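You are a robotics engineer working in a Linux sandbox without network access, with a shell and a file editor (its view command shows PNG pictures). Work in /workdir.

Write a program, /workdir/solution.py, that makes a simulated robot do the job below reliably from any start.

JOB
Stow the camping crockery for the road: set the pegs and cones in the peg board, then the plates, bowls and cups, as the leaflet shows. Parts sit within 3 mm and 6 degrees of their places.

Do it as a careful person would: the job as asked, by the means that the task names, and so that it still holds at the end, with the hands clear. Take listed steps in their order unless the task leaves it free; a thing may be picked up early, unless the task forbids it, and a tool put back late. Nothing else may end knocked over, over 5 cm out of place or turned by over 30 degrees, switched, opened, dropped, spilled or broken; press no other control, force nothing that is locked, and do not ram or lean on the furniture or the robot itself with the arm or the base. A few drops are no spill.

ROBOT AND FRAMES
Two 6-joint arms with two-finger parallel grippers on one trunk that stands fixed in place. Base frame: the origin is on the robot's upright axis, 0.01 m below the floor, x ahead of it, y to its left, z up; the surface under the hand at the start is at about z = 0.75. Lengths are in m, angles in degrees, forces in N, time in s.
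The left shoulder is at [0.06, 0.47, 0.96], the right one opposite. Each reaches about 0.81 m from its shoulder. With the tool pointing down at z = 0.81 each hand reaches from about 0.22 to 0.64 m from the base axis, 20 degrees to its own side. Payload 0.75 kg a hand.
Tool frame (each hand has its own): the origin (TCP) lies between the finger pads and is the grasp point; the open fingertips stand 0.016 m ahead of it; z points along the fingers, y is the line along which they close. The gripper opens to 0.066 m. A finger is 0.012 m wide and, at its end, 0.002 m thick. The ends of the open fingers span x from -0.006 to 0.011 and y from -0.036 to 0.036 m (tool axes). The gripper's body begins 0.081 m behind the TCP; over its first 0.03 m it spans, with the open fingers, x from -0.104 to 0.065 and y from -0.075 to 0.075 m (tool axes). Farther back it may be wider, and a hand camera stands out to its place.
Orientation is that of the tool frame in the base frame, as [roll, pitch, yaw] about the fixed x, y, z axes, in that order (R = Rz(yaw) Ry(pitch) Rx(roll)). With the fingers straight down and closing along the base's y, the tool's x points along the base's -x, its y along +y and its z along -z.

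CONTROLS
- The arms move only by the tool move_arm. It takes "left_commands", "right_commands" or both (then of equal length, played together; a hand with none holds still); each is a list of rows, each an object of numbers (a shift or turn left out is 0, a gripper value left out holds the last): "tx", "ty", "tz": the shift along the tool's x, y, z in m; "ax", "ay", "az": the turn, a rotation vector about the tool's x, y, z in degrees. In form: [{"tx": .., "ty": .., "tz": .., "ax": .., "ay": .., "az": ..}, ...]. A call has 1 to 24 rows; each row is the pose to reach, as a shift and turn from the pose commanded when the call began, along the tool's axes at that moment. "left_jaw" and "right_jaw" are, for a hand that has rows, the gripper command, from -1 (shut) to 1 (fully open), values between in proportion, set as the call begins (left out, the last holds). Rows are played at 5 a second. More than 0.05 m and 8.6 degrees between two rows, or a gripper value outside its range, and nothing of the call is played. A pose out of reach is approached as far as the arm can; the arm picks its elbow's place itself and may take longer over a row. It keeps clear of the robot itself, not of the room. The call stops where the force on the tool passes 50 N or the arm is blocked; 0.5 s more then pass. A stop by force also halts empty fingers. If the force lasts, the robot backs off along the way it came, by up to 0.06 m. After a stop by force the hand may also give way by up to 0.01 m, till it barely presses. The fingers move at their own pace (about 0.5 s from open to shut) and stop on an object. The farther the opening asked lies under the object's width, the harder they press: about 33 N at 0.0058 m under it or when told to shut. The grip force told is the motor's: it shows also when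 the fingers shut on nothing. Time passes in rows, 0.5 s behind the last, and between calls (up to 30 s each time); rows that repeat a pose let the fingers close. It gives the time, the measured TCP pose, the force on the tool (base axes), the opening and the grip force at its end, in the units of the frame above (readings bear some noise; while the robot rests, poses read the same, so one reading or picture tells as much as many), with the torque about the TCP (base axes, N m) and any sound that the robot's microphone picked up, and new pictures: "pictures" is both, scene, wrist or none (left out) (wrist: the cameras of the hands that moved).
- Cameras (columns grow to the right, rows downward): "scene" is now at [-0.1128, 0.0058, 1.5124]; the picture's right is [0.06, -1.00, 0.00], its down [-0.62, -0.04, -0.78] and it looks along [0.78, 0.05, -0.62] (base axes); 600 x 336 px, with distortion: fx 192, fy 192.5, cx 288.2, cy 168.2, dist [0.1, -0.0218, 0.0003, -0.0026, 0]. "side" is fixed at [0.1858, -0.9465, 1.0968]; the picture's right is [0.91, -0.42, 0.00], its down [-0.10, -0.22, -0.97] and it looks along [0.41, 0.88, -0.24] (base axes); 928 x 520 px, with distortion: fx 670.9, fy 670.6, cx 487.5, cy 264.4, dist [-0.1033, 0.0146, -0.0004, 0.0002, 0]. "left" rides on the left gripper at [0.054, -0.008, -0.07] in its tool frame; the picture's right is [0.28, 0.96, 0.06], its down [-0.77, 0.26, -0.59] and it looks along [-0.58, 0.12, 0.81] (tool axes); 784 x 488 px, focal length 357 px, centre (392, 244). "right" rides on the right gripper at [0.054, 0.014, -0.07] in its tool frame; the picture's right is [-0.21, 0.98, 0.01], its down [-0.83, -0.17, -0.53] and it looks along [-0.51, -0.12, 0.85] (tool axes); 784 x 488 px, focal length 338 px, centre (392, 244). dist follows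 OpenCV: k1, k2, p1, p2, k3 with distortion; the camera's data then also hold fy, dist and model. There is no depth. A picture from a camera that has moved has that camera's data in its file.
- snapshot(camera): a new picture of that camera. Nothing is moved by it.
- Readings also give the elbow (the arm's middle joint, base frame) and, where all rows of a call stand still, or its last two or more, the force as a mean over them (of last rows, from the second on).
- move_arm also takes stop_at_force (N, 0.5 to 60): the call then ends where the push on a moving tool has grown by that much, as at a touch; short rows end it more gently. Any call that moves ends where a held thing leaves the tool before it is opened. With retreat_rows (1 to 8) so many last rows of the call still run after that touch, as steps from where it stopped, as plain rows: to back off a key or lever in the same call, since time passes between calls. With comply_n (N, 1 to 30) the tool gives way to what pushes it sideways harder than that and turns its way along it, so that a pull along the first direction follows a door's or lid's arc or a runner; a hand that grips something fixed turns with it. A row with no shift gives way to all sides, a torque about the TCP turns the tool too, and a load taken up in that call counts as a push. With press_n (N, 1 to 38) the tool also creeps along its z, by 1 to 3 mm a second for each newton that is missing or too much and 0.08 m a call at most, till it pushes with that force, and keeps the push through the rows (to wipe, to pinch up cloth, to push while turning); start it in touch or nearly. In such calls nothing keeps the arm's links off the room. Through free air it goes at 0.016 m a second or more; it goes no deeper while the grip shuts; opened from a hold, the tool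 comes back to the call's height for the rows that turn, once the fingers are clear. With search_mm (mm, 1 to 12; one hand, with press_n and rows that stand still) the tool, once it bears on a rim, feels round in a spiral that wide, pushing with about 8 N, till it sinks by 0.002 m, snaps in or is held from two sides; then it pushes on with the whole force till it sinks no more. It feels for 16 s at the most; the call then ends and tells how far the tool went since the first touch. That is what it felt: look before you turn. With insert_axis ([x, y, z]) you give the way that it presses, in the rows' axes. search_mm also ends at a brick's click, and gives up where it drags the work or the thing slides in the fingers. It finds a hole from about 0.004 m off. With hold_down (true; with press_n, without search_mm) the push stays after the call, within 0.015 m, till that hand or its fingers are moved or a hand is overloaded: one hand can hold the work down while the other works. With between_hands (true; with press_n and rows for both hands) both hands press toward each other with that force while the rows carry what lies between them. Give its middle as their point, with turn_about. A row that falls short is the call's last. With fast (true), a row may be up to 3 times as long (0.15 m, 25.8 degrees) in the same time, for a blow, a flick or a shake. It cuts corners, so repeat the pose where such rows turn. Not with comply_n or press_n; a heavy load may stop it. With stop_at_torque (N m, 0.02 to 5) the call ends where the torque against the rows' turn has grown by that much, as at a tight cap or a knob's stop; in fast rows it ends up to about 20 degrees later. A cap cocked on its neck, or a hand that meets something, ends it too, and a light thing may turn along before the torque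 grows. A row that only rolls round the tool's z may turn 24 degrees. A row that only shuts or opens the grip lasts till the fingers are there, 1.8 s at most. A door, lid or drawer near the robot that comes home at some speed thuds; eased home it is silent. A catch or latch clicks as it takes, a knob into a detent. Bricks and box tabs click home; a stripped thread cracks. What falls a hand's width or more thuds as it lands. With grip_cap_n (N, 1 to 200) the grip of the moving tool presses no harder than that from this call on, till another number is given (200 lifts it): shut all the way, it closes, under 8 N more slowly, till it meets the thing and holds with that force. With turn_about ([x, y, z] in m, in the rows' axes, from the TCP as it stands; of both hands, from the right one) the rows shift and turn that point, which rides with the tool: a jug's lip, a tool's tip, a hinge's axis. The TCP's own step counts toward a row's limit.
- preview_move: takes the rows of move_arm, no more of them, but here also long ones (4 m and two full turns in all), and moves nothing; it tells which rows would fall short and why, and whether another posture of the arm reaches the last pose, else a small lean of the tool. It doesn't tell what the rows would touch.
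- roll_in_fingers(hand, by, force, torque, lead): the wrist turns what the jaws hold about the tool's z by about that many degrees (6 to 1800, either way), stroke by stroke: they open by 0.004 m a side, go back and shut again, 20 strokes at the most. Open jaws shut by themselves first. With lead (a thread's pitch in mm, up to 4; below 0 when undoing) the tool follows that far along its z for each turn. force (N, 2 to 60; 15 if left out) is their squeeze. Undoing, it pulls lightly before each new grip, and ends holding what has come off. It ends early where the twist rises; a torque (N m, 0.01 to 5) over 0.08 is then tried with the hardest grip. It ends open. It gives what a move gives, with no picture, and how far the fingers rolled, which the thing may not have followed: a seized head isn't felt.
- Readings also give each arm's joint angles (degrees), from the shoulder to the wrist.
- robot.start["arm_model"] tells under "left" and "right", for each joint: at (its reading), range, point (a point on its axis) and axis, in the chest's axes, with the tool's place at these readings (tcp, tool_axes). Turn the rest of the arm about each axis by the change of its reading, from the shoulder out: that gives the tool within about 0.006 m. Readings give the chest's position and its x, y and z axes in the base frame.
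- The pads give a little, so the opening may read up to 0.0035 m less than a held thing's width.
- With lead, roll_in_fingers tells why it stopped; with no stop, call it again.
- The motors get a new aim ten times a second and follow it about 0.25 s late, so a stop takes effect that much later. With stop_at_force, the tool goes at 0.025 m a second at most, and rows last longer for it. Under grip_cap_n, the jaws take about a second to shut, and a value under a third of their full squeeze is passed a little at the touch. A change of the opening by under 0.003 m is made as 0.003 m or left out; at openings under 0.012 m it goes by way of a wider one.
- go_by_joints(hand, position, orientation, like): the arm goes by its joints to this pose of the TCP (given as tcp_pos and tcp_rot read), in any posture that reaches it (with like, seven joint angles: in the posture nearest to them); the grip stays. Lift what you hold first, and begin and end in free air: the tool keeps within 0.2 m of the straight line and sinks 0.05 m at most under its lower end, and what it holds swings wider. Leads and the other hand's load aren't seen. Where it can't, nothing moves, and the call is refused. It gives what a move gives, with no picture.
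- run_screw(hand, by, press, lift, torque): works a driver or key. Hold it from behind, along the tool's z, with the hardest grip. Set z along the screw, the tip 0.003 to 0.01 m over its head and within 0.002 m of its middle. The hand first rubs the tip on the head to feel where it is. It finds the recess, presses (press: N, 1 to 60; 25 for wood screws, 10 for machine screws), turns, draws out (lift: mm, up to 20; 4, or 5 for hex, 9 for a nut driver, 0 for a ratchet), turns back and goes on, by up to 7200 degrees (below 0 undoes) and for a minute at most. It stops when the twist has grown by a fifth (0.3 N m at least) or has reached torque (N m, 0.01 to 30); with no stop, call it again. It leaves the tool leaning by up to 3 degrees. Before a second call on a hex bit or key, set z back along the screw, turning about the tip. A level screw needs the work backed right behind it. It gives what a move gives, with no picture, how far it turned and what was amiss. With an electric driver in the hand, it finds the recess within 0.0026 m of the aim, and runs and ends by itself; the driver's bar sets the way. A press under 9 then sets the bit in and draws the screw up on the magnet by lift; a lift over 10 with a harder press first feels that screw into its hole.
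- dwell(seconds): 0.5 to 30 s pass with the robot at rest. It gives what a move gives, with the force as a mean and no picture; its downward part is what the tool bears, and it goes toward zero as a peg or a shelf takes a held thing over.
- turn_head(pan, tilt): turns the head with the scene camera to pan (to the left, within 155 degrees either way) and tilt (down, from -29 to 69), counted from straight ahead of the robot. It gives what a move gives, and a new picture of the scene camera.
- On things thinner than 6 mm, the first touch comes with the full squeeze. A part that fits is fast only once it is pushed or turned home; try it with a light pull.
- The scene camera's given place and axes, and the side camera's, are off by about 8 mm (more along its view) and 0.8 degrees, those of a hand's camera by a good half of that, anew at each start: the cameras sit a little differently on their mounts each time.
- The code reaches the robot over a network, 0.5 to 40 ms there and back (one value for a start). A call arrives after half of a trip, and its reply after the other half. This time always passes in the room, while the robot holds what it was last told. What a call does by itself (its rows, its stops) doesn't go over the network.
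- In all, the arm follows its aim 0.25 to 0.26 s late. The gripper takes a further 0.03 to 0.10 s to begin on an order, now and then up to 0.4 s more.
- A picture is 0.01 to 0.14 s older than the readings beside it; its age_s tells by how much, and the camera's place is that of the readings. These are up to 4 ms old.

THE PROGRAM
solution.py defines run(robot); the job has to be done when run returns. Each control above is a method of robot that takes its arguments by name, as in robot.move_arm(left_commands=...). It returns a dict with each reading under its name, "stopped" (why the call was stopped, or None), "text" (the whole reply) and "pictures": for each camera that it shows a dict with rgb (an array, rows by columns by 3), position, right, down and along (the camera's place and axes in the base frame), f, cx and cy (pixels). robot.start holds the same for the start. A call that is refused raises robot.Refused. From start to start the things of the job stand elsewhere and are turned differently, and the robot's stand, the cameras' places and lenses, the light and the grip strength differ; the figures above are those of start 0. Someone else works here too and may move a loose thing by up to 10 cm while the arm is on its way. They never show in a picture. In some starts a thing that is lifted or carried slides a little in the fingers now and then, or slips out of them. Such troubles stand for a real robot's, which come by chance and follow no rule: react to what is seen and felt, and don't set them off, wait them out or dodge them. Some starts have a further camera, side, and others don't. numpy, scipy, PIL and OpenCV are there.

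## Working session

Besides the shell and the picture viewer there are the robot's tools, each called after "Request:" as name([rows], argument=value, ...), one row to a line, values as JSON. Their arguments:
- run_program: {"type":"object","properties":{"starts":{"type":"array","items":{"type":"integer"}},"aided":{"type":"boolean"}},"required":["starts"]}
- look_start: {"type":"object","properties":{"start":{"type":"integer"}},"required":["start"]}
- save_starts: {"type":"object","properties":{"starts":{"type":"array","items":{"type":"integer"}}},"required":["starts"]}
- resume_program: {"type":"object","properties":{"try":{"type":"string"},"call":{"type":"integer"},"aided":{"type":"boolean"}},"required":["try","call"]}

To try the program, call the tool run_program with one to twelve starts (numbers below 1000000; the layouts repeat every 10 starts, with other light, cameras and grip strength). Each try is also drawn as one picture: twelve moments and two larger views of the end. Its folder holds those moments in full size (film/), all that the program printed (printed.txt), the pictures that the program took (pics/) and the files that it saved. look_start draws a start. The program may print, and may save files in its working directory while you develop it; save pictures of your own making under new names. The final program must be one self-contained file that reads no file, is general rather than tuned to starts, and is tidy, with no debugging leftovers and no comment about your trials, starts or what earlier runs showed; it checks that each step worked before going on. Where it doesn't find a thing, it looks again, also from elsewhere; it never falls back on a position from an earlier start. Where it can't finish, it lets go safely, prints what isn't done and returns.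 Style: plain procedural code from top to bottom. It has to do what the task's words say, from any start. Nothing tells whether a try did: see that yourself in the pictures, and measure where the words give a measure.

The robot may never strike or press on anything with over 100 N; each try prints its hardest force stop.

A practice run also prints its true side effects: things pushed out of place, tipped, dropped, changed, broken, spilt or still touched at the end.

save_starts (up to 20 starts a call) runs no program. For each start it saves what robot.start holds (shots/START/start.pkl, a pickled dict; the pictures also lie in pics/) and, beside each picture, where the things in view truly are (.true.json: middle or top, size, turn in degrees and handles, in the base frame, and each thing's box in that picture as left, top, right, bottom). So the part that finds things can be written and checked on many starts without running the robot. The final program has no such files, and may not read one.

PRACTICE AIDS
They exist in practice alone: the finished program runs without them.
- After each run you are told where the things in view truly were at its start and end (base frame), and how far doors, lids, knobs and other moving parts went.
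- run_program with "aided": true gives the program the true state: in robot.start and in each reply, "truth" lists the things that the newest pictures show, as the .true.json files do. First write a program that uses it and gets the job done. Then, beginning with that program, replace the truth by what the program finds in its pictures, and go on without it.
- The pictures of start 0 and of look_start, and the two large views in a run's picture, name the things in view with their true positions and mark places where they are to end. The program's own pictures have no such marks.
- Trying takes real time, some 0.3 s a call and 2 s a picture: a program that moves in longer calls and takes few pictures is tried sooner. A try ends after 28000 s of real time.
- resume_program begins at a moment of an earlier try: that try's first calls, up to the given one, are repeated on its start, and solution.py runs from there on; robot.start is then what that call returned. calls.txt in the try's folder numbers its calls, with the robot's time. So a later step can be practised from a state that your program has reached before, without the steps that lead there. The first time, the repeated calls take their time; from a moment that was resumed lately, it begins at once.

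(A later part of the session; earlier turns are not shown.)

```bash
cd /workdir && cat src/f_survey.py src/g_handle.py src/t4.py src/devlog.py
```

```text
# ---------------------------------------------------------------- the leaflet and the first look

def plan_in_panel(view, corners):
    """Read a four-cornered drawing as the board from above: how sure the reading is, and each colour's hole."""
    board = np.float32([[-175, 120], [175, 120], [175, -126], [-175, -126]])
    to_picture = cv2.getPerspectiveTransform(board, corners.astype(np.float32))
    angles = np.arange(24) * np.pi / 12

    def ring(radius):
        points = (np.array(HOLES)[:, None] - [2.5, 1.5]) * PITCH / MM + radius * np.c_[np.cos(angles), np.sin(angles)]
        return np.log(sample(view.rgb, cv2.perspectiveTransform(points, to_picture)) + 12)

    wood = np.median(ring(37)[:6].reshape(-1, 3), axis=0)
    marks = {'teal': (55, [-1, 1, 0], 0.25), 'orange': (38, [1, -1, 0], 0.17), 'blue': (14, [-1, 0, 0], 0.4),
             'red': (14, [1, -1, 0], 0.33), 'yellow': (14, [1, 1, 0], 0.3)}
    plan, sureness, free = {}, 1, np.ones(len(HOLES))
    for colour, (radius, channels, least) in marks.items():
        shares = ((ring(radius) - wood) @ channels > least).mean(1) * free
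        plan[colour] = HOLES[shares.argmax()]
        sureness = min(sureness, shares.max() - np.sort(shares)[-2] * (radius < 20))
        free *= norm(np.subtract(HOLES, plan[colour]), axis=1) * PITCH / MM > 1.5 * radius
    return sureness, plan


def plans_in_view(view):
    soft = cv2.GaussianBlur(view.rgb, (0, 0), 0.8)[:, :, 1:].mean(2)
    drawn = soft < 0.72 * cv2.dilate(cv2.erode(soft, np.ones((3, 3))), np.ones((41, 41)))
    plans = []
    for contour in cv2.findContours(cv2.morphologyEx(drawn.astype(np.uint8), cv2.MORPH_OPEN, np.ones((3, 3))), cv2.RETR_LIST, cv2.CHAIN_APPROX_SIMPLE)[0]:
        hull = cv2.convexHull(contour)
        corners = cv2.approxPolyDP(hull, 0.025 * cv2.arcLength(hull, True), True)[:, 0]
        if len(corners) == 4 and 1200 < cv2.contourArea(hull) < 60000:
            rays = np.c_[(corners - view.centre) / view.f, np.ones(4)] @ view.pose[:3, :3].T
            spread = rays[:, 1:] / rays[:, :1] - np.mean(rays[:, 1:] / rays[:, :1], axis=0)
            plans.append(plan_in_panel(view, corners[np.argsort(np.arctan2(spread[:, 1], spread[:, 0]) % (2 * np.pi))]))
    return plans


# Camera stations for the survey: x and outward y from the board's middle, z, azimuth inward, tilt, roll.
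STATIONS = [(-0.16, 0.13, 1.05, 10, 0, 0), (-0.20, 0.14, 0.98, 30, 22, 0), (-0.10, 0.06, 0.90, 40, 25, 0),
            (-0.17, 0.02, 0.95, 5, 15, 0), (-0.03, 0.20, 0.98, 65, 10, 20), (-0.13, 0.27, 1.04, 15, -10, 0),
            (-0.12, 0.11, 1.00, 20, 5, -60), (0.0, 0.24, 1.04, 15, 5, 0)]


def survey(w, arm):
    """Look at the board and at this arm's side of the table from several stations, calibrating on the way."""
    views = []
    for x, y, z, azimuth, tilt, roll in STATIONS:
        position = [w.board[0, 3] + x, w.board[1, 3] + arm.side * y, z]
        move(w, arm, within_reach(arm, tool_pose(position, -arm.side * azimuth * DEG, tilt * DEG, arm.side * roll * DEG), 0.58))
        views.append(snapshot(w, arm))
        sight_board(w, arm, views[-1])
    if len(arm.sightings) < 3:
        raise Trouble('the peg board was not found')
    for _ in range(2):
        arm.finger_edges = find_finger_edges(arm, views)
        calibrate(w)
    return views


def find_parts(w, arm, views):
    """Give the parts that have no place yet the places at which the views show such parts standing."""
    for kind, colour, count in KIT:
        missing = [thing for thing in w.things if thing.colour == colour and thing.pose is None]
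        if not missing:
            continue
        height = w.board[2, 3] - BOARD_THICKNESS * w.scale * (kind not in PINNED)
        near, far = sorted([w.board[1, 3], 0.54 * arm.side])
        poses = spread_poses([0.2, near], [0.68 if kind in PINNED else 0.86, far], 2.7 * MM, height)
        for score, pose in best_poses(poses, likeness(w, missing[0], views, poses), count + 3, 0.025):
            pose, share = fit_part(w, missing[0], views, pose, STANDING * 4 * MM, (4, 3, 2))
            if score > 0.2: print('  cand', colour, six(pose[:3, 3]), '%.2f %.2f' % (score, share))  #DEV
            taken = any(norm(thing.pose[:2, 3] - pose[:2, 3]) < 0.02 for thing in w.things if thing.pose is not None)
            if score > 0.2 and share > 0.72 and not taken:
                missing.pop().pose = pose
            if not missing:
                break


def first_look(w):
    """Calibrate, find the parts and their holders, and read the leaflet."""
    views = []
    park(w, w.arms[1])
    for arm in w.arms:
        views += survey(w, arm)
        park(w, arm)
    for arm in w.arms:
        find_parts(w, arm, [anchor(w, view) for view in views if view.arm is arm])
    for kind in PINNED:
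        places = [thing.pose[:2, 3] for thing in w.things if thing.kind == kind and thing.pose is not None]
        if places:
            centre, size, angle = cv2.minAreaRect(np.float32(places))
            w.holders.append((frame([*centre, 0], rotation(UP * angle * DEG)), np.array(size) / 2 + 0.024 * w.scale))
    plans = [plan for view in views for sureness, plan in plans_in_view(view) if sureness > 0.7]
    if not plans:
        raise Trouble('the leaflet could not be read')
    return max(plans, key=plans.count)


def make_world(robot):
    w = Record(robot=robot, arms=[make_arm(robot.start, name) for name in ('left', 'right')], scale=1.0, holders=[],
               board=frame([0.51, -0.01, TABLE_Z + BOARD_THICKNESS]))
    w.calibration = np.r_[w.board[:3, 3], 0, 1, np.zeros(2 * len(CALIBRATION_DOUBT))]
    w.things = [Record(kind=kind, colour=colour, pose=None, holder=None, place=None) for kind, colour, count in KIT for _ in range(count)]
    return w


# ---------------------------------------------------------------- choosing grips

PAD = np.array([0.0035, 0, 0.006])
JAW_OPENING = {'peg': 0.028, 'cone': OPENING, 'plate': 0.018, 'bowl': 0.02, 'cup': OPENING}
SQUEEZE = {'peg': 200, 'cone': 200, 'plate': 200, 'bowl': 200, 'cup': 16}
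BACK_OFF = frame([0, 0, -0.045])


def grips(w, thing):
    """Ways to hold a part: a cost, and the tool's pose in the part's frame before and after the fingers shut."""
    shape = profile(w, thing)
    if thing.kind in DISHES:
        wall = unit(shape[1] - shape[0])
        radius, height = shape[1] - 0.005 * wall - [1.2 * MM, 0]
        on_rim = {(extra, roll): tool_pose([-radius, 0, height], 0, np.arctan2(*wall) + extra * DEG, roll * DEG) @ frame(-PAD)
                  for extra in (-8, 0, 8, 16, 24) for roll in (-90, 90)}
        return [((extra / 14) ** 2, pose, on_rim[0, roll]) for (extra, roll), pose in on_rim.items()]
    height = {'peg': 0.047 * w.scale, 'cone': 0.016, 'cup': shape[-1, 1] - 0.015}[thing.kind]
    across = {tilt: tool_pose(UP * height, 0, tilt * DEG) @ frame(-PAD) for tilt in range(-66, 73, 6)}
    return [(((tilt - 15) / 45) ** 2, pose, pose) for tilt, pose in across.items()]


def best_side(w, arm, thing, pose, grip):
    """From which side of the part, standing or lying at this pose, the hand best holds it: (cost, tool pose)."""
    axis, options = pose[:3, 2], []
    upright = abs(axis[2]) > 0.9 or thing.kind in DISHES
    level = unit(np.cross(axis, heading(bearing(arm, pose[:3, 3])) if upright else UP))
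    facing = frame(pose[:3, 3], np.c_[np.cross(level, axis), level, axis])
    for turn in range(-126, 127, 7) if upright else (0, 180):
        tool = facing @ frame(axes=rotation(UP * turn * DEG)) @ grip
        options.append((posture(arm, tool)[1] if tool[2, 2] < -0.25 else np.inf, tool))
    stack = [each for each in w.things if each is thing or each.pose is not None and norm(each.pose[:2, 3] - pose[:2, 3]) < 0.01]
    return cheapest(options, lambda tool: posture(arm, tool @ BACK_OFF)[1] / 4 + crowding(
        w, arm, [between(tool, tool @ BACK_OFF, part) for part in (0, 0.3, 0.6, 1)], JAW_OPENING[thing.kind], stack))


def plan_carry(w, thing, source, target):
    """The best way to take a part from one pose to another in one grip: its cost, the arm and the tool's two poses."""
    best = Record(cost=12, arm=None)
    for arm, (cost, loose, shut) in product(w.arms, sorted(grips(w, thing), key=first_of)):
        if max(norm((pose[:3, 3] - arm.shoulder)[:2]) for pose in (source, target)) < 0.86 and cost < best.cost:
            put_cost, put = best_side(w, arm, thing, target, shut)
            if cost + put_cost < best.cost:
                take_cost, take = best_side(w, arm, thing, source, loose)
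                if cost + put_cost + take_cost < best.cost:
                    best = Record(cost=cost + put_cost + take_cost, arm=arm, thing=thing, target=target,
                                  take=take, held=take @ inv(loose) @ shut, put=put)
    return best


def plan_step(w, things, target):
    """The next carry that brings one of the parts to the target, or to a spare hole from which another grip does."""
    direct = min((plan_carry(w, thing, thing.pose, target) for thing in things), key=lambda carry: carry.cost)
    best = direct.cost if direct.arm else np.inf, direct
    for spare in hole_places(w.board, w.scale, [(2, 0), (3, 0), (1, 0), (4, 0)]) if things[0].kind in PINNED else []:
        if best[0] > 5 and gap_to_parts(w, spare[None] + 0.01 * UP) > 0.029:
            onward = plan_carry(w, things[0], frame(spare), target)
            for thing in things if onward.arm else []:
                carry = plan_carry(w, thing, thing.pose, frame(spare))
                if carry.arm:
                    best = min(best, (2.5 + max(carry.cost, onward.cost), carry), key=first_of)
    if not best[1].arm:
        raise Trouble('no grip takes it to its place')
    return best[1]


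# ---------------------------------------------------------------- taking and putting

LOOSE = np.array([3 * MM] * 3 + [4 * DEG] * 3)
IN_FINGERS = np.array([4 * MM, MM, 4 * MM, 3 * DEG, 8 * DEG, 3 * DEG])


def offset_from(pose, target):
    """How far a part lies beside its target and above it, and by what angle it leans."""
    return norm(pose[:2, 3] - target[:2, 3]), pose[2, 3] - target[2, 3], norm(turn_onto(pose[:3, 2], target[:3, 2]))


def settle(w, arm, goal, point, tolerance):
    """Correct the tool's pose until a point that rides with it stands within tolerance over its goal."""
    for _ in range(4):
        miss = transform(arm.pose, point) - transform(goal, point)
        print('   settle', six(miss))  #DEV
        if norm(miss * [1, 1, 0.4]) < tolerance:
            return
        if move(w, arm, goal, pace=0.008):
            raise Trouble('the arm was stopped')


def take(w, carry):
    """Pick the part up, after checking that it still is where it was seen."""
    arm, thing = carry.arm, carry.thing
    set_jaw(w, arm, JAW_OPENING[thing.kind], 1, grip_cap_n=SQUEEZE[thing.kind])
    travel(w, arm, carry.take @ BACK_OFF)
    views = [snapshot(w, arm)]
    pose, share = fit_part(w, thing, views, thing.pose, LOOSE * [0.6, 0.6, 0.6, 0.1, 0.1, 0.1], (12, 8, 5, 3, 2))
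    print('  before grip', LOG.n, six(pose_error(pose, thing.pose)), '%.2f %.2f' % (share, likeness(w, thing, views, pose[None])[0])); mark(views[0], [(profile(w, thing), pose)])  #DEV
    if share < 0.6:
        raise Trouble('it is not where it was')
    shift = pose[:3, 3] - thing.pose[:3, 3]
    thing.pose, goal = shifted(thing.pose, shift), shifted(carry.take, shift)
    if move(w, arm, goal, pace=0.015):
        raise Trouble('the fingers met something')
    settle(w, arm, goal, PAD, 1.5 * MM)
    grip = inv(carry.held) @ carry.take @ inv(arm.pose) @ thing.pose
    set_jaw(w, arm, 0, 5)
    print('  shut', LOG.n, six([arm.gap]), arm.squeeze, six(pose_error(arm.pose, goal)))  #DEV
    grip[1, 3] = (inv(shifted(carry.held, shift)) @ thing.pose)[1, 3]
    if thing.kind not in DISHES and arm.gap < profile(w, thing)[0, 0]:
        raise Trouble('the fingers shut on nothing')
    arm.held, arm.grip, thing.holder = thing, grip, arm
    if move(w, arm, shifted(arm.pose, 0.025 * UP), pace=0.005, free=False):
        raise Trouble('it could not be lifted')


def see_held(w, arm):
    """Measure with both cameras how the part lies in the fingers."""
    thing, views = arm.held, [snapshot(w, arm), anchor(w, snapshot(w, partner(w, arm)))]
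    pad = transform(arm.pose, PAD)
    pose, share = fit_part(w, thing, views, thing.pose, IN_FINGERS, (12, 8, 5, 3, 2, 2), arm.pose[:3, :3].T, pad)
    print('  held', LOG.n, six(as_six(frame(-PAD) @ inv(arm.pose) @ pose @ inv(arm.grip) @ frame(PAD))), '%.2f %.2f' % (share, likeness(w, thing, views, pose[None])[0]), views[1].fix); [mark(v, [(profile(w, thing), pose)]) for v in views]  #DEV
    thing.pose, arm.grip = pose, inv(arm.pose) @ pose


def tool_over(arm, near, target, height):
    """The tool's pose, turned least from near, that holds the part upright at a height over the target."""
    tool = frame(axes=rotation(turn_onto((near @ arm.grip)[:3, 2], target[:3, 2]))) @ near
    return shifted(tool, target[:3, 3] + UP * height - (tool @ arm.grip)[:3, 3])


# Heights over its place at which a part arrives, is lined up, and is checked on its way down.
DESCENTS = {'peg': (30, 17, 11, 5, -2.5), 'cone': (30, 17, 11, 5, -2.5), 'plate': (90, 54, 35, 18, 8, 0),
            'bowl': (90, 34, 18, 8, 0), 'cup': (60, 4, -1)}


def lower(w, arm, carry):
    """Let the part down into its place, aiming anew at each step; tells whether it got there."""
    thing, target = carry.thing, carry.target
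    nested = target[2, 3] > w.board[2, 3] + MM
    heights = np.maximum(MM * w.scale * np.array(DESCENTS[thing.kind][1:]), 0.01 if nested else -1)
    lead = transform(arm.grip, UP * (-PIN * w.scale if thing.kind in PINNED else 0))
    settle(w, arm, tool_over(arm, carry.put, target, heights[0]), lead, 0.9 * MM)
    for height in heights[1:]:
        for _ in range(3):
            if move(w, arm, tool_over(arm, carry.put, target, height), pace=0.003, free=False):
                raise Trouble('the arm was stopped')
            print('   down', six([height]), six(transform(arm.pose, lead) - target[:3, 3]), six(offset_from(thing.pose, target)[1:2]), arm.force)  #DEV
            if offset_from(thing.pose, target)[1] < max(height, -0.7 * MM) + 1.5 * MM:
                break
        else:
            return False
    return True


def put(w, carry):
    arm, thing = carry.arm, carry.thing
    above = tool_over(arm, carry.put, carry.target, MM * DESCENTS[thing.kind][0])
    travel(w, arm, within_reach(arm, above, REACH - MM))
    for _ in range(5):
        see_held(w, arm)
        if offset_from(thing.pose, carry.target)[1] < MM or lower(w, arm, carry):
            break
    else:
        raise Trouble('it does not go into its place')
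    arm.held = thing.holder = None
    set_jaw(w, arm, 0.012 if thing.kind in DISHES else JAW_OPENING[thing.kind], 3)
    move(w, arm, arm.pose @ BACK_OFF, pace=0.012)
    views = [anchor(w, snapshot(w, each)) for each in w.arms]
    thing.pose, share = fit_part(w, thing, views, carry.target, LOOSE, (12, 8, 5, 3, 2, 2))
    print('  put', LOG.n, six(thing.pose[:3, 3] - carry.target[:3, 3]), 'lean %.1f' % (offset_from(thing.pose, carry.target)[2] / DEG), '%.2f %.2f' % (share, likeness(w, thing, views, thing.pose[None])[0])); [mark(v, [(profile(w, thing), thing.pose)]) for v in views]  #DEV


def carry_out(w, carry):
    way = [shifted(carry.put, UP * height) for height in (0, 0.04, 0.08, 0.12)] + [carry.take, carry.take @ BACK_OFF]
    take(w, carry)
    look_at(w, partner(w, carry.arm), carry.target[:3, 3] + 0.03 * UP, avoid=swept_points(carry.arm, way, OPENING))
    put(w, carry)


NESTING = {'plate': 0.005, 'bowl': 0.0065}


def places_in_order(w, plan):
    """Each part's colour and pose, in the leaflet's order of steps; within a step, far from the nearer arm first."""
    cups = {plan[colour]: colour for colour in ('red', 'yellow', 'blue')}
    steps = [[('white', np.add(plan['teal'], step), 0) for step in ((1, 1), (1, -1), (-1, 1), (-1, -1))],
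             [('white', np.add(plan['orange'], step), 0) for step in ((0, 1), (0, -1), (1, 0), (-1, 0))],
             [('grey', hole, 0) for hole in cups],
             [('teal', plan['teal'], lift) for lift in (0, NESTING['plate'])],
             [('orange', plan['orange'], lift) for lift in (0, NESTING['bowl'])],
             [(colour, hole, 0) for hole, colour in cups.items()]]
    places = []
    for step in steps:
        step = [Record(colour=colour, hole=tuple(map(int, hole)), pose=frame(hole_place(w, hole) + UP * lift * w.scale)) for colour, hole, lift in step]
        shoulder = w.arms[int(np.mean([place.hole[0] for place in step]) > 2.5)].shoulder
        places += sorted(step, key=lambda place: -norm((place.pose[:3, 3] - shoulder)[:2]))
    return places


def fill(w, place):
    for _ in range(6):
        things = [thing for thing in w.things if thing.colour == place.colour and not thing.place and thing.pose is not None]
        t0 = _tm.process_time()  #DEV
        carry = plan_step(w, things, place.pose)
        print('CARRY', LOG.n, place.colour, place.hole, carry.arm.name, 'direct' if carry.target is place.pose else 'relay', 'cost %.1f' % carry.cost, 'from', six(carry.thing.pose[:3, 3]), 'tilt %.0f' % (np.arccos(-carry.take[2, 2]) / DEG), 'cpu %.1f' % (_tm.process_time() - t0))  #DEV
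        carry_out(w, carry)
        if carry.target is place.pose:
            carry.thing.place = place
            return


def run(robot):
    if 'STATE' in globals():
        w = restored(robot)
    else:
        w = make_world(robot)
        plan = first_look(w)
        print(plan, [t.colour for t in w.things if t.pose is None])
        print('board', w.calibration[:5] * [1000, 1000, 1000, 1 / DEG, 100], 'cost', w.fit.cost, len(w.fit.fun))
        w.places = places_in_order(w, plan)
    for place in w.places:
        if not any(t.place is place for t in w.things):
            checkpoint(w, place.colour)
            fill(w, place)
    for arm in w.arms: park(w, arm)


# ---- development wrapper (not part of the final program)
import pickle as _pk, time as _tm
_run = run
class _Log:
    def __init__(s, robot):
        s.r = robot; s.Refused = robot.Refused; s.start = robot.start; s.f = open('log.pkl', 'wb'); s.n = globals().get('FIRST', 0)
        s.save('start', {}, robot.start)
    def save(s, name, k, r):
        d = dict(r); d['pictures'] = {c: {a: (b if a != 'rgb' else int(b[::7, ::7].sum())) for a, b in p.items()} for c, p in r.get('pictures', {}).items()}
        _pk.dump((name, k, d), s.f); s.f.flush()
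    def __getattr__(s, name):
        def call(**k):
            try:
                r = getattr(s.r, name)(**k)
            except s.Refused as e:
                _pk.dump((name, k, {'refused': str(e), 'pictures': {}}), s.f); s.n += 1; print('REFUSED', e); raise
            s.n += 1; s.save(name, k, r); return r
        return call
def checkpoint(w, note=''):
    import copy, zlib
    class P(_pk.Pickler):
        def persistent_id(s, o):
            return 1 if o is w.robot or isinstance(o, np.ndarray) and o.size > 5000 else None
    with open('state_%d.pkl' % LOG.n, 'wb') as f: P(f).dump(w)
    print('CHECKPOINT', LOG.n, note)
def restored(robot):
    import base64, io, zlib
    class U(_pk.Unpickler):
        def persistent_load(s, i): return None
    w = U(io.BytesIO(zlib.decompress(base64.b64decode(STATE)))).load(); w.robot = robot
    return w
def mark(view, items, name=''):
    im = cv2.resize(view.rgb.astype(np.uint8)[:, :, ::-1], None, fx=2, fy=2, interpolation=cv2.INTER_CUBIC)
    for shape, pose in items:
        p, px, n = outline(view, shape, pose[None], 60)
        for q, m in zip(px[0], n[0]):
            if norm(m) > .5 and abs(q).max() < 3000: cv2.circle(im, tuple(int(round(c)) for c in q * 2 + .5), 1, (255, 0, 255), -1)
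    cv2.imwrite('m%04d_%s%s.jpg' % (LOG.n, view.arm.name[0], name), im[::-1, ::-1])
def six(v): return np.round(np.asarray(v) / [MM, MM, MM, DEG, DEG, DEG][:len(v)], 1)
def run(robot):
    global LOG
    t = _tm.time(); c = _tm.process_time()
    LOG = _Log(robot)
    import contextlib, traceback
    with open('out.txt', 'w', buffering=1) as f, contextlib.redirect_stdout(f):
        np.set_printoptions(suppress=True, precision=2, linewidth=200)
        try: _run(LOG)
        except Exception: print(traceback.format_exc()); raise
    print(''.join(open('out.txt').readlines()[-2:])[-300:], end='')
    print('real time', round(_tm.time() - t), 'cpu', round(_tm.process_time() - c))
```

```bash
cd /workdir && for s in 1 2 7 9; do echo "=== $s"; grep -v -e '^sight' -e '  cand' runs/011_start$s/out.txt | cut -c1-220 | head -120; done
```

```text
=== 1
no match left 18
no match left 3
{'teal': (1, 2), 'orange': (4, 2), 'blue': (5, 0), 'red': (3, 0), 'yellow': (1, 0)} []
board [502.   -54.28 765.05  -6.65 105.38] cost 149.84895278780476 188
CHECKPOINT 35 white
CARRY 35 white (2, 3) left direct cost 1.0 from [421.5 231.5 765.2] tilt 54 cpu 2.0
  before grip 38 [-1.1 -1.2 -1.5 -0.2  0.   0. ] 0.96 0.52
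   settle [ 1.9 -0.4  1.8]
   settle [ 1.6 -0.6  1.4]
   settle [0.4 0.5 0.1]
  shut 42 [11.8] 21.0 [ 0.3  0.7 -0.1  0.3 -0.1  0. ]
  held 48 [-0.6  0.2  0.8  0.4  0.5 -0.5] 0.86 0.38 (12, array([ 0.05,  0.05, -0.04, -0.07, -0.03,  0.01]))
   settle [-2.7 -0.3  6.2]
   settle [ 0.   1.2 -2.2]
   settle [-0.3 -1.   0.7]
   settle [ 1.6 -0.2  2. ]
   down [11.6] [-0.5 -1.1 -1.7] [12.7] [-10.6  11.8   4.6]
   down [5.3] [ 1.8 -3.7 -0.6] [13.9] [-1.6  1.9  8. ]
   down [5.3] [ 1.8 -3.5 -0.7] [13.7] [-2.9  2.5  6.6]
   down [5.3] [ 1.8 -3.1 -0.7] [13.8] [-3.6  3.   7.6]
  held 58 [ 0.2 -0.1 -0.1 -0.  -0.4  0.1] 0.86 0.38 (12, array([ 0.14,  0.03, -0.14, -0.08, -0.03,  0.01]))
   settle [ 2.  -3.3 -4.2]
   settle [1.1 0.4 1.7]
   settle [ 0.8 -0.5 -0.8]
   settle [0.4 0.7 0.1]
   down [11.6] [-0.4 -0.9 -2.3] [12.2] [-11.6  10.3   4.3]
   down [5.3] [ 1.4 -3.1 -1.8] [12.7] [-9.8  9.7  8.1]
   down [5.3] [ 0.5 -1.7 -6.9] [7.6] [-1.9  0.6  3.6]
   down [5.3] [ 0.1 -1.3 -8.1] [6.3] [ 2.6 -2.8  2.6]
   down [-2.6] [  0.6  -2.  -15.2] [-0.8] [-14.1  11.1   5.6]
  put 70 [ 0.2 -0.2  0.2] lean 0.2 0.98 0.54
CHECKPOINT 70 white
CARRY 70 white (0, 3) left direct cost 0.2 from [415.5 184.7 765.1] tilt 36 cpu 1.4
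  before grip 73 [-1.1 -1.4 -1.2 -0.2 -0.1 -0. ] 0.98 0.50
   settle [-0.  -1.6  2.2]
   settle [ 0.8 -0.9  1.5]
  shut 76 [11.8] 20.9 [ 1.  -0.1  1.4  0.   0.  -0.1]
  held 81 [-1.4  0.5  1.6  0.7  1.1 -0.4] 0.87 0.31 (6, array([-0.25,  0.3 ,  0.37,  0.01, -0.15,  0.06]))
   settle [-0.8 -1.9  8.7]
   settle [-0.2 -1.   1.6]
   settle [-0.5 -0.3 -2.5]
   settle [-1.9  0.4 -3. ]
   down [11.6] [-0.9 -0.2 -3.3] [11.1] [-0.3 -0.1  4.8]
   down [5.3] [-0.2 -0.6 -9.9] [4.5] [ 0.8 -1.5  4.2]
   down [-2.6] [  0.3  -0.8 -16.1] [-1.7] [ 0.4 -0.4  4.5]
  put 92 [ 0.2 -0.3 -0.2] lean 0.4 0.98 0.49
CHECKPOINT 92 white
CARRY 92 white (2, 1) left direct cost 0.1 from [468.5 225.4 765.2] tilt 30 cpu 1.0
  before grip 95 [-0.3 -0.6 -1.  -0.1 -0.1  0. ] 0.97 0.33
   settle [ 0.2 -0.8  1.8]
  shut 97 [11.8] 21.2 [ 0.1 -2.6  2.3 -0.5 -0.4 -0.2]
  held 102 [ 0.2  0.1  0.1 -0.1  0.9  0. ] 0.96 0.13 (18, array([ 0.12,  0.05, -0.72,  0.05,  0.09,  0.02]))
   settle [-3.8  0.1  9.2]
   settle [ 0.   0.5 -2.1]
   settle [1.2 0.3 0.4]
   settle [0.3 1.1 0.1]
   down [11.6] [-0.6  0.6 -5.1] [9.3] [-2.   3.3  4.4]
   down [5.3] [ -0.6   0.6 -10.2] [4.2] [-3.1  2.3  3.9]
   down [-2.6] [  0.   -0.6 -14.3] [0.1] [-3.1  2.3  7.6]
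  put 113 [ 0.3 -0.4  0.1] lean 0.1 0.99 0.46
CHECKPOINT 113 white
CARRY 113 white (0, 1) left direct cost 0.0 from [462.4 178.4 765.2] tilt 18 cpu 0.3
  before grip 116 [-0.4 -1.3 -0.5 -0.1 -0.1 -0. ] 1.00 0.16
   settle [ 1.1 -0.9  1.2]
   settle [ 0.2 -0.6  1.8]
  shut 119 [11.8] 21.1 [ 0.3 -0.5  1.8  0.  -0.1  0.2]
  held 124 [ 0.1 -0.1  0.1 -0.1 -0.2  0. ] 0.99 0.23 (9, array([ 0.23, -0.13, -0.54, -0.03,  0.01, -0.08]))
   settle [-2.2  0.8  8.7]
   settle [ 0.2  0.2 -0.6]
   down [11.6] [ 0.2  0.2 -2.7] [11.7] [ 1.  -0.9  2.5]
   down [5.3] [ 0.2 -0.  -9.5] [4.9] [ 0.2 -0.7  2.7]
   down [-2.6] [  0.3  -0.7 -14.6] [-0.2] [ 0.4 -0.7  8.3]
  put 132 [ 0.3 -0.3  0.1] lean 0.1 0.98 0.34
CHECKPOINT 132 white
CARRY 132 white (4, 3) left relay cost 0.0 from [562.5 213.1 765.2] tilt 18 cpu 1.2
  before grip 135 [-1.  -0.9 -0.7 -0.  -0.1 -0. ] 0.98 0.21
   settle [ 0.3 -0.9  0.9]
  shut 137 [11.8] 21.3 [ 1.3 -1.6  1.3 -0.2 -0.3 -0. ]
  held 143 [ 0.3 -0.2  0.7 -0.3  0.2  0.1] 1.00 0.10 (16, array([ 0.09, -0.12, -0.76,  0.03,  0.1 , -0.07]))
   settle [-2.3  0.   8.4]
   settle [-0.   1.1 -1.3]
   settle [1.  0.8 0.2]
   settle [ 0.   1.8 -0.2]
   down [11.6] [ 0.4  0.1 -2.7] [11.8] [ 0.  -1.4  3.3]
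   down [5.3] [ 0.2  0.1 -9.2] [5.2] [-0.1 -1.3  2.3]
   down [-2.6] [  0.4  -0.4 -14.3] [0.2] [-0.9  0.9  6.9]
  put 154 [ 0.4 -0.3  0. ] lean 0.1 0.99 0.25
CARRY 154 white (4, 3) right direct cost 0.0 from [419.4 -15.7 765.1] tilt 18 cpu 0.6
  before grip 159 [ 0.4  0.1  0.4  0.1 -0.1  0. ] 0.98 0.27
   settle [-0.5  0.5 -0.6]
  shut 161 [11.8] 20.8 [-0.   0.9 -0.6 -0.1  0.1 -0.1]
  held 167 [ 1.2  0.3 -0.6  0.3 -0.5 -0.1] 0.92 0.38 (13, array([-0.97,  0.02,  0.13,  0.  ,  0.14,  0.01]))
   settle [ 0.1  1.5 13.9]
   settle [ 0.1  1.5 -0. ]
   settle [-2.3  0.7 -0.8]
   settle [-0.2  1.8  0.6]
   down [11.6] [-0.6 -0.3 -3.9] [10.6] [-4.5 -3.8  2.7]
   down [5.3] [ 0.2  0.5 -9.1] [5.3] [1.9 0.9 3. ]
   down [-2.6] [  0.8   0.9 -14.2] [0.3] [7.3 4.  9.9]
  put 178 [0.2 0.4 0.5] lean 0.3 0.98 0.41
CHECKPOINT 178 white
CARRY 178 white (3, 2) left direct cost 2.2 from [515.5 219.3 765.2] tilt 42 cpu 0.9
  before grip 181 [ 1.9 -0.1 -0.3 -0.2  0.   0. ] 0.30 0.02
Traceback (most recent call last):
  File "solution.py", line 1244, in run
    try: _run(LOG)
         ~~~~^^^^^
  File "solution.py", line 1194, in run
    fill(w, place)
    ~~~~^^^^^^^^^^
  File "solution.py", line 1176, in fill
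    carry_out(w, carry)
    ~~~~~~~~~^^^^^^^^^^
  File "solution.py", line 1145, in carry_out
    take(w, carry)
    ~~~~^^^^^^^^^^
  File "solution.py", line 1069, in take
    raise Trouble('it is not where it was')
<run_path>.Trouble: it is not where it was

=== 2
no match right 19
no match right 2
{'teal': (1, 2), 'orange': (4, 2), 'blue': (5, 0), 'red': (1, 0), 'yellow': (3, 0)} []
board [514.7  -41.88 758.    -4.14 103.68] cost 200.5882748687264 188
CHECKPOINT 35 white
CARRY 35 white (2, 3) right direct cost 0.8 from [343.2 197.4 758.1] tilt 54 cpu 2.6
  before grip 39 [ 0.2 -2.  -2.1 -0.1 -0.2 -0. ] 0.97 0.58
   settle [-1.4 -2.4 -6. ]
   settle [ 1.5  0.6 -0.2]
   settle [-0.3 -0.7 -2.5]
  shut 43 [11.5] 33.2 [-0.6 -0.6 -2.5  0.1 -0.   0.2]
  held 51 [-0.2 -0.2  1.2 -0.   1.   0.1] 0.94 0.28 (22, array([ 0.01,  0.23, -0.18,  0.01,  0.02,  0.01]))
   settle [ 3.  -3.   9.7]
   settle [ 1.4 -0.3  0.3]
   settle [ 0.8  0.  -1. ]
   settle [-1.  -0.5 -0.8]
   down [11.4] [ 1.1  0.1 -0.9] [13.3] [-0.5 -1.1  4.7]
   down [11.4] [ 1.2  0.1 -0.9] [13.3] [2.  2.6 4.5]
   down [11.4] [ 1.2  0.1 -0.9] [13.3] [2.8 3.6 4.4]
  held 60 [ 0.  -0.1 -0.1 -0.1 -0.   0.1] 0.92 0.30 (21, array([-0.07,  0.17, -0.26, -0.  ,  0.02,  0.02]))
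   settle [ 1.1  0.1 -4.3]
   settle [-0.5 -0.5  1.4]
   settle [0.5 0.6 1.6]
   settle [0.7 0.8 0.5]
   down [11.4] [ 1.   0.2 -1.4] [12.8] [-12.3 -11.5   7.2]
   down [5.2] [ 3.2  1.2 -1.2] [13.] [-6.1 -4.6 10.1]
   down [5.2] [ 0.7 -0.6 -8.4] [5.8] [-1.  -1.1  4. ]
   down [-2.6] [  1.9   0.4 -14.8] [-0.6] [-9.1 -7.4  5.8]
  put 72 [0.3 0.2 0.2] lean 0.1 0.95 0.40
CHECKPOINT 72 white
CARRY 72 white (0, 3) left direct cost 0.3 from [349.8 243.7 758. ] tilt 30 cpu 1.6
  before grip 75 [ 0.1 -0.1  0.1  0.   0.  -0. ] 0.98 0.00
   settle [-0.3  0.2  0.7]
  shut 77 [11.5] 32.4 [ 0.7 -0.6  0.8 -0.1 -0.  -0. ]
  held 84 [ 0.3  0.  -1.2 -0.2 -0.1  0.1] 0.85 0.00 (3, array([-0.01,  0.39,  0.38, -0.1 , -0.07,  0.04]))
   settle [-0.8  1.3 14. ]
   settle [-2.3  0.8 -2.1]
   settle [-1.2  0.6 -2.6]
   settle [ 1.8 -0.1  0.5]
   down [11.4] [ 0.2  0.5 -1.9] [12.3] [ 4.2 -2.3  2.8]
   down [5.2] [-0.2  0.4 -8.2] [6.] [-12.1   8.    2.8]
   down [-2.6] [  0.3  -0.4 -13.2] [1.] [-7.4  5.8  4.5]
   down [-2.6] [  1.9  -1.3 -13.3] [0.9] [ 8.3 -6.6  7.2]
   down [-2.6] [  1.5  -1.1 -13. ] [1.2] [-10.4   7.1   3. ]
  held 95 [ 0.5  0.   0.8  0.   1.8 -0. ] 0.94 0.00 (2, array([ 0.07,  0.39,  0.18, -0.11,  0.  ,  0.03]))
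  put 99 [ 0.1 -0.1  0.1] lean 0.1 0.99 0.32
CHECKPOINT 99 white
CARRY 99 white (2, 1) left direct cost 0.1 from [396.1 237.3 758. ] tilt 30 cpu 1.3
  before grip 102 [-0.5 -0.3 -0.1 -0.1  0.   0. ] 0.98 0.00
   settle [0.5 0.3 0.5]
  shut 104 [11.5] 32.7 [ 1.3 -0.6  0.9 -0.4 -0.3 -0. ]
  held 110 [-0.2  0.1  0.4  0.2  0.4 -0.1] 0.94 0.00 (17, array([ 0.44,  0.5 , -0.36, -0.04,  0.06,  0.1 ]))
   settle [ 0.5  0.4 12.9]
   settle [ 1.5 -0.1  0.3]
   settle [ 0.5  1.5 -1.9]
   settle [ 0.3  0.1 -0.9]
   down [11.4] [-0.2  0.8 -1.8] [12.4] [ 0.7 -1.5  3.2]
   down [5.2] [-0.1  0.8 -7. ] [7.2] [ 2.3 -2.7  3.6]
   down [5.2] [ 0.6 -0.1 -7.7] [6.5] [-3.7  4.4  3.1]
   down [-2.6] [  0.7   0.2 -14.3] [-0.1] [-2.6  2.6  5.1]
  put 121 [ 0.4 -0.4 -0.1] lean 0.1 1.00 0.34
CHECKPOINT 121 white
CARRY 121 white (0, 1) left direct cost 0.0 from [389.7 191.1 758.1] tilt 18 cpu 0.5
  before grip 124 [-0.1 -0.3  0.1 -0.  -0.1  0. ] 0.97 0.00
   settle [-0.1  0.4  0.7]
  shut 126 [11.5] 33.0 [ 0.1 -0.1  0.7 -0.1 -0.2  0. ]
  held 131 [ 0.2  0.1  0.   0.1 -0.1 -0. ] 0.96 0.00 (11, array([ 0.38,  0.6 , -0.12, -0.03,  0.05,  0.06]))
   settle [ 1.4 -1.1 12.8]
   settle [ 0.3 -0.   1.4]
   down [11.4] [-0.   0.3 -2.2] [12.] [ 1.9 -1.   4. ]
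   down [5.2] [-0.2  0.3 -9. ] [5.2] [ 0.6 -0.8  3.3]
   down [-2.6] [  0.5  -0.1 -14.1] [0.1] [-2.2  3.   4.9]
  put 139 [ 0.3 -0.3  0.2] lean 0.1 0.99 0.13
CHECKPOINT 139 white
CARRY 139 white (4, 3) left relay cost 0.0 from [442.3 230.7 758.2] tilt 18 cpu 1.1
  before grip 142 [-0.5 -0.2  0.2 -0.  -0.1  0. ] 0.99 0.27
   settle [0.1 0.5 0.6]
  shut 144 [11.5] 33.3 [ 1.5  0.6  0.8 -0.2 -0.2  0.3]
  held 149 [ 0.3  0.1  0.3  0.7  0.2 -0.2] 0.99 0.00 (14, array([ 0.61,  0.33, -0.4 , -0.03,  0.06,  0.09]))
   settle [-2.2  2.3  8.2]
   settle [-1.4  2.3 -1.6]
   settle [-0.8 -0.5 -1.3]
   settle [ 1.   1.2 -1.4]
   down [11.4] [ 1.  -0.5 -0.9] [13.3] [-0.9  0.5  5.4]
   down [11.4] [ 0.1  0.5 -3.7] [10.5] [-7.8 10.8  0.4]
   down [5.2] [ 0.8 -0.1 -8.3] [5.9] [ 1.7 -2.5  3.6]
   down [-2.6] [  0.7  -0.2 -14.2] [-0.] [ 1.7 -3.7  6.5]
  put 161 [ 0.3 -0.3  0. ] lean 0.1 0.99 0.13
CARRY 161 white (4, 3) right direct cost 0.0 from [431.8  -7.6 758. ] tilt 24 cpu 0.4
  before grip 165 [ 0.1 -1.1 -0.6 -0.  -0.2 -0. ] 0.98 0.34
   settle [-1.   0.8 -1.1]
  shut 167 [11.5] 32.7 [-0.9  0.8 -1.1 -0.1 -0.  -0.1]
  held 174 [-0.1  0.3  0.3  0.6 -0.6 -0.3] 0.98 0.14 (12, array([-0.12,  0.19,  0.08, -0.01, -0.05, -0.02]))
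   settle [-1.4 -1.1  8.2]
   settle [ 0.1  0.4 -1.4]
   down [11.4] [ 0.5 -0.1 -3.5] [10.7] [1.5 0.6 3.9]
   down [5.2] [  0.4  -0.3 -10.3] [4.] [2.4 1.3 4.2]
   down [-2.6] [  0.8  -0.  -14. ] [0.2] [1.  0.6 5.9]
  put 182 [0.3 0.2 0.1] lean 0.2 0.97 0.39
CHECKPOINT 182 white
CARRY 182 white (3, 2) left direct cost 4.4 from [435.9 184.6 758. ] tilt 48 cpu 0.8
  before grip 185 [-1.   0.3  0.1 -0.   0.   0. ] 0.87 0.47
   settle [-1.3  0.8  1.3]
   settle [-1.1 -0.5  0.5]
  shut 188 [11.5] 33.7 [-0.3 -1.1  1.  -0.2 -0.3 -0.2]
  held 195 [ 0.7  0.  -0.  -0.4 -1.8  0.4] 0.89 0.00 (13, array([-0.19, -0.09, -0.33,  0.02,  0.04,  0.01]))
   settle [0.2 1.6 8.5]
   settle [-1.2  0.5 -2. ]
   settle [-1.5 -0.2 -1.4]
   settle [ 2.9 -3.7  9.3]
   down [11.4] [ 0.8  0.4 -3. ] [11.2] [-11.3  16.2   4. ]
   down [5.2] [ 0.7  0.5 -8.2] [6.] [-3.5  4.7  4.1]
   down [-2.6] [  1.3  -0.1 -14.3] [-0.1] [ 0.6 -1.   4.2]
  put 206 [ 0.2 -0.3 -0.1] lean 0.1 0.99 0.44
CHECKPOINT 206 white
CARRY 206 white (5, 2) left relay cost 0.0 from [488.5 224.3 758.2] tilt 18 cpu 0.9
  before grip 209 [-0.5 -0.7  0.5 -0.1 -0.1  0. ] 0.99 0.31
   settle [-0.5 -0.1  0.6]
  shut 211 [11.5] 33.8 [ 0.5 -0.6  0.9  0.2 -0.  -0. ]
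  held 217 [ 0.1  0.2  0.3  0.4 -0.1 -0.1] 0.98 0.00 (12, array([ 0.76,  0.17, -0.28, -0.03,  0.07,  0.09]))
=== 7
no match left 5
{'teal': (1, 2), 'orange': (4, 2), 'blue': (3, 0), 'red': (1, 0), 'yellow': (5, 0)} []
board [518.37 -25.53 755.79  -4.68 101.86] cost 175.67579851389183 194
CHECKPOINT 35 white
CARRY 35 white (2, 3) left direct cost 0.9 from [406.  241.8 756. ] tilt 48 cpu 2.6
  before grip 38 [-1.1  0.3 -0.3 -0.  -0.   0. ] 0.99 0.49
   settle [ 0.9 -1.9  0.8]
   settle [ 1.5 -2.1  1.5]
   settle [ 0.7 -1.2  0.5]
  shut 42 [11.3] 32.7 [ 0.2 -1.   0.2 -0.  -0.  -0.3]
  held 48 [-0.5 -0.2  0.2 -0.8 -1.9  0.8] 0.89 0.37 (14, array([-0.01,  0.15,  0.06, -0.01,  0.  , -0.01]))
   settle [-0.4 -3.  10.7]
   settle [-1.9 -0.6 -2.6]
   settle [-0.1 -0.2 -0.5]
   down [11.2] [ 0.1 -0.6 -1.1] [12.8] [ 2.1 -2.1  4. ]
   down [11.2] [ 0.1 -0.6 -1.1] [12.8] [ 1.4 -3.   3.2]
   down [11.2] [ 0.1 -0.6 -1.1] [12.8] [ 2.1 -2.4  3.9]
  held 55 [-0.7  0.3  0.6  0.3  1.5 -0.3] 0.90 0.10 (12, array([ 0.02,  0.09,  0.03, -0.03,  0.  , -0.01]))
   settle [-0.5 -0.3 -4.4]
   settle [-1.   1.1 -4.4]
   settle [-1.5  1.2 -4.2]
   settle [-0.8  0.1 -1.7]
   down [11.2] [ 0.  -0.7 -0.5] [13.5] [-7.3  6.9  6.1]
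   down [11.2] [ 0.1 -0.9 -0.4] [13.6] [ 0.2 -0.5  4.4]
   down [11.2] [ 0.1 -1.  -0.5] [13.5] [-9.9  8.   6.1]
  held 64 [-1.1 -0.1 -1.9  0.1 -2.8 -0.1] 0.67 0.10 (11, array([-0.18,  0.11,  0.23, -0.04, -0.11,  0.03]))
   settle [ 1.7 -2.7 -1.6]
   settle [-1.3 -0.8 -0.1]
   settle [-0.3  0.5 -0.5]
   down [11.2] [ 1.1 -0.8 -0.5] [13.4] [ 2.3 -2.6  3.1]
   down [11.2] [ 0.9  0.1 -3.1] [10.9] [-7.9  6.5  2.5]
   down [5.1] [ 1.1 -0.2 -8.8] [5.1] [ 1.2 -0.9  3. ]
   down [-2.5] [  1.9  -0.7 -12.1] [1.9] [-5.4  4.5  5.7]
   down [-2.5] [  2.5  -1.3 -12. ] [1.9] [ 2.2 -1.4  5.1]
   down [-2.5] [  2.4  -1.2 -12. ] [1.9] [-3.   3.4  5. ]
  held 74 [ 0.1 -0.1 -0.5  0.1  1.8 -0.1] 0.86 0.06 (10, array([ 0.23,  0.09, -0.14,  0.02,  0.06, -0.03]))
   settle [  0.6   0.1 -15.1]
   settle [ 1.2 -0.6  0.1]
   settle [-0.  -1.7  0.1]
   settle [0.4 0.3 0.6]
   down [11.2] [ 0.6 -0.3 -1.8] [12.1] [-13.5  12.2   2.4]
   down [5.1] [ 1.  -0.2 -5.8] [8.1] [-4.5  4.9  3.3]
   down [5.1] [ 1.2 -1.  -5.8] [8.2] [-0.6  0.1  3.4]
   down [5.1] [ 0.7 -0.2 -7.2] [6.7] [ 0.5 -0.3  2.6]
  held 83 [ 0.4  0.   0.3  0.3  1.4 -0.3] 0.85 0.08 (10, array([ 0.52,  0.1 , -0.1 ,  0.02,  0.16, -0.08]))
   settle [ -0.6   0.5 -11. ]
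   settle [0.9 0.9 1.5]
   settle [-0.2 -1.   0.5]
   settle [-1.3  0.3 -1.1]
   down [11.2] [ 0.1 -0.  -4.2] [9.7] [-6.5  6.2  3. ]
   down [5.1] [ 0.7 -0.6 -8.6] [5.4] [ 2.5 -0.4  3. ]
   down [-2.5] [  1.3  -1.3 -12.5] [1.5] [-3.3  3.1  6.3]
   down [-2.5] [  2.4  -1.8 -12.7] [1.2] [-5.8  5.9  5.3]
   down [-2.5] [  2.3  -1.8 -12.7] [1.2] [-8.2  7.8  5.3]
Traceback (most recent call last):
  File "solution.py", line 1244, in run
    try: _run(LOG)
         ~~~~^^^^^
  File "solution.py", line 1194, in run
    fill(w, place)
    ~~~~^^^^^^^^^^
  File "solution.py", line 1176, in fill
    carry_out(w, carry)
    ~~~~~~~~~^^^^^^^^^^
  File "solution.py", line 1147, in carry_out
    put(w, carry)
    ~~~^^^^^^^^^^
  File "solution.py", line 1134, in put
    raise Trouble('it does not go into its place')
<run_path>.Trouble: it does not go into its place

=== 9
no match left 18
no match left 8
{'teal': (1, 2), 'orange': (4, 2), 'blue': (3, 0), 'red': (5, 0), 'yellow': (1, 0)} []
board [530.23 -77.69 760.05  -7.97  95.65] cost 103.65648548882572 188
CHECKPOINT 35 white
CARRY 35 white (2, 3) right direct cost 0.6 from [432.8 137.2 760.2] tilt 48 cpu 0.8
  before grip 39 [ 0.2 -0.2 -0.2  0.  -0.   0. ] 0.94 0.54
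   settle [ 0.2 -0.1 -1. ]
  shut 41 [10.3] 33.1 [ 0.6 -0.3 -0.9 -0.5 -0.2  0.3]
  held 48 [ 0.3  0.4  0.1  0.1 -0.2 -0.1] 0.93 0.31 (20, array([-0.18, -0.14, -0.32, -0.  ,  0.08, -0.02]))
   settle [ 0.5  1.7 12.6]
   settle [-0.5 -0.4 -1. ]
   down [10.5] [-0.6 -0.3 -3.3] [9.9] [-4.  -3.5  3.6]
   down [4.8] [-1.  -0.6 -8.5] [4.6] [-5.1 -3.6  3.2]
   down [-2.4] [  0.1   0.2 -13.6] [-0.5] [-6.9 -5.4  4.2]
  put 56 [0.4 0.3 0.1] lean 0.2 0.95 0.44
CHECKPOINT 56 white
CARRY 56 white (0, 3) left direct cost 0.8 from [437.8 179.9 760.3] tilt 42 cpu 1.6
  before grip 59 [ 0.8 -0.5 -0.8 -0.  -0.1  0. ] 0.98 0.58
   settle [-0.5 -1.   1.1]
  shut 61 [10.6] 32.7 [-0.3 -1.1  0.8  0.2 -0.1 -0.2]
  held 67 [ 0.6 -0.3 -1.1 -0.7 -1.1  0.6] 0.96 0.26 (8, array([ 0.06,  0.37,  0.77, -0.06, -0.01, -0.01]))
   settle [-1.2  2.5 11.4]
   settle [-1.3  0.7 -2.6]
   settle [ 0.  -0.3  1.1]
   down [10.5] [-0.5 -0.1 -3.9] [9.2] [ 1.1 -1.4  2.8]
   down [4.8] [ -1.2   0.3 -10.8] [2.3] [-4.1  3.1  3.5]
   down [-2.4] [  0.1  -0.4 -12.8] [0.3] [-6.5  3.9  7.3]
  put 76 [ 0.2 -0.2 -0. ] lean 0.1 0.91 0.43
CHECKPOINT 76 white
CARRY 76 white (2, 1) left direct cost 0.4 from [480.7 175.1 760.2] tilt 42 cpu 2.1
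  before grip 79 [ 0.3 -0.9 -0.8 -0.  -0.1 -0. ] 1.00 0.56
   settle [-0.4  0.2  0.1]
  shut 81 [10.3] 33.4 [-0.2 -0.1 -0.3 -0.  -0.   0.1]
  held 86 [-0.1 -0.1 -0.5 -0.3 -0.   0.3] 0.97 0.29 (17, array([ 0.07,  0.14,  0.47, -0.07, -0.01,  0.08]))
   settle [-1.4  0.3 12.2]
   settle [-1.4 -0.3 -0.6]
   settle [-1.4  0.2 -1.6]
   settle [ 0.4  1.2 -0.7]
   down [10.5] [-0.2  0.1 -3.2] [9.9] [-8.6  8.9  3.7]
   down [4.8] [-0.2  0.3 -7.9] [5.2] [-7.8  9.3  3.5]
   down [-2.4] [  0.3  -0.7 -13.3] [-0.2] [-7.5  8.8  4.5]
  put 97 [ 0.4 -0.5  0. ] lean 0.1 0.97 0.51
CHECKPOINT 97 white
CARRY 97 white (0, 1) left direct cost 0.0 from [523.5 170.2 760.2] tilt 24 cpu 0.8
  before grip 100 [ 0.  -0.4  0.2 -0.  -0.1  0. ] 0.97 0.37
   settle [ 0.2 -0.4 -0.3]
  shut 102 [10.3] 32.9 [ 1.4 -1.5  0.8 -0.2 -0.4 -0. ]
  held 107 [ 0.2  0.1  0.7  0.1  0.1 -0. ] 0.89 0.31 (14, array([-0.  ,  0.24,  0.55, -0.06, -0.07, -0.01]))
   settle [ 0.1 -1.3 14.9]
   settle [-0.2  0.   0. ]
   down [10.5] [ 0.4 -0.1 -0.8] [12.3] [ 1.7 -2.5  5.8]
   down [10.5] [ 0.1 -0.  -1.7] [11.4] [ 1.5 -1.6  3.2]
   down [4.8] [ 0.4 -0.1 -7.3] [5.8] [ 1.1 -1.8  3.5]
   down [-2.4] [  0.3  -0.2 -12.9] [0.2] [ 0.9 -1.4  4.4]
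  put 116 [ 0.4 -0.   0.2] lean 0.4 0.98 0.47
CHECKPOINT 116 white
CARRY 116 white (4, 3) right direct cost 1.0 from [475.8 132.4 760.1] tilt 54 cpu 0.6
  before grip 121 [ 0.9 -1.  -0.3  0.  -0.  -0. ] 0.99 0.66
   settle [-0.6  0.1 -2. ]
  shut 123 [10.3] 33.1 [-0.2 -0.2 -2.2 -0.3  0.1  0.3]
Traceback (most recent call last):
  File "solution.py", line 1244, in run
    try: _run(LOG)
         ~~~~^^^^^
  File "solution.py", line 1194, in run
    fill(w, place)
    ~~~~^^^^^^^^^^
  File "solution.py", line 1176, in fill
    carry_out(w, carry)
    ~~~~~~~~~^^^^^^^^^^
  File "solution.py", line 1146, in carry_out
    look_at(w, partner(w, carry.arm), carry.target[:3, 3] + 0.03 * UP, avoid=swept_points(carry.arm, way, OPENING))
    ~~~~~~~^^^^^^^^^^^^^^^^^^^^^^^^^^^^^^^^^^^^^^^^^^^^^^^^^^^^^^^^^^^^^^^^^^^^^^^^^^^^^^^^^^^^^^^^^^^^^^^^^^^^^^^^
  File "solution.py", line 858, in look_at
    raise Trouble('a place cannot be seen')
<run_path>.Trouble: a place cannot be seen
```

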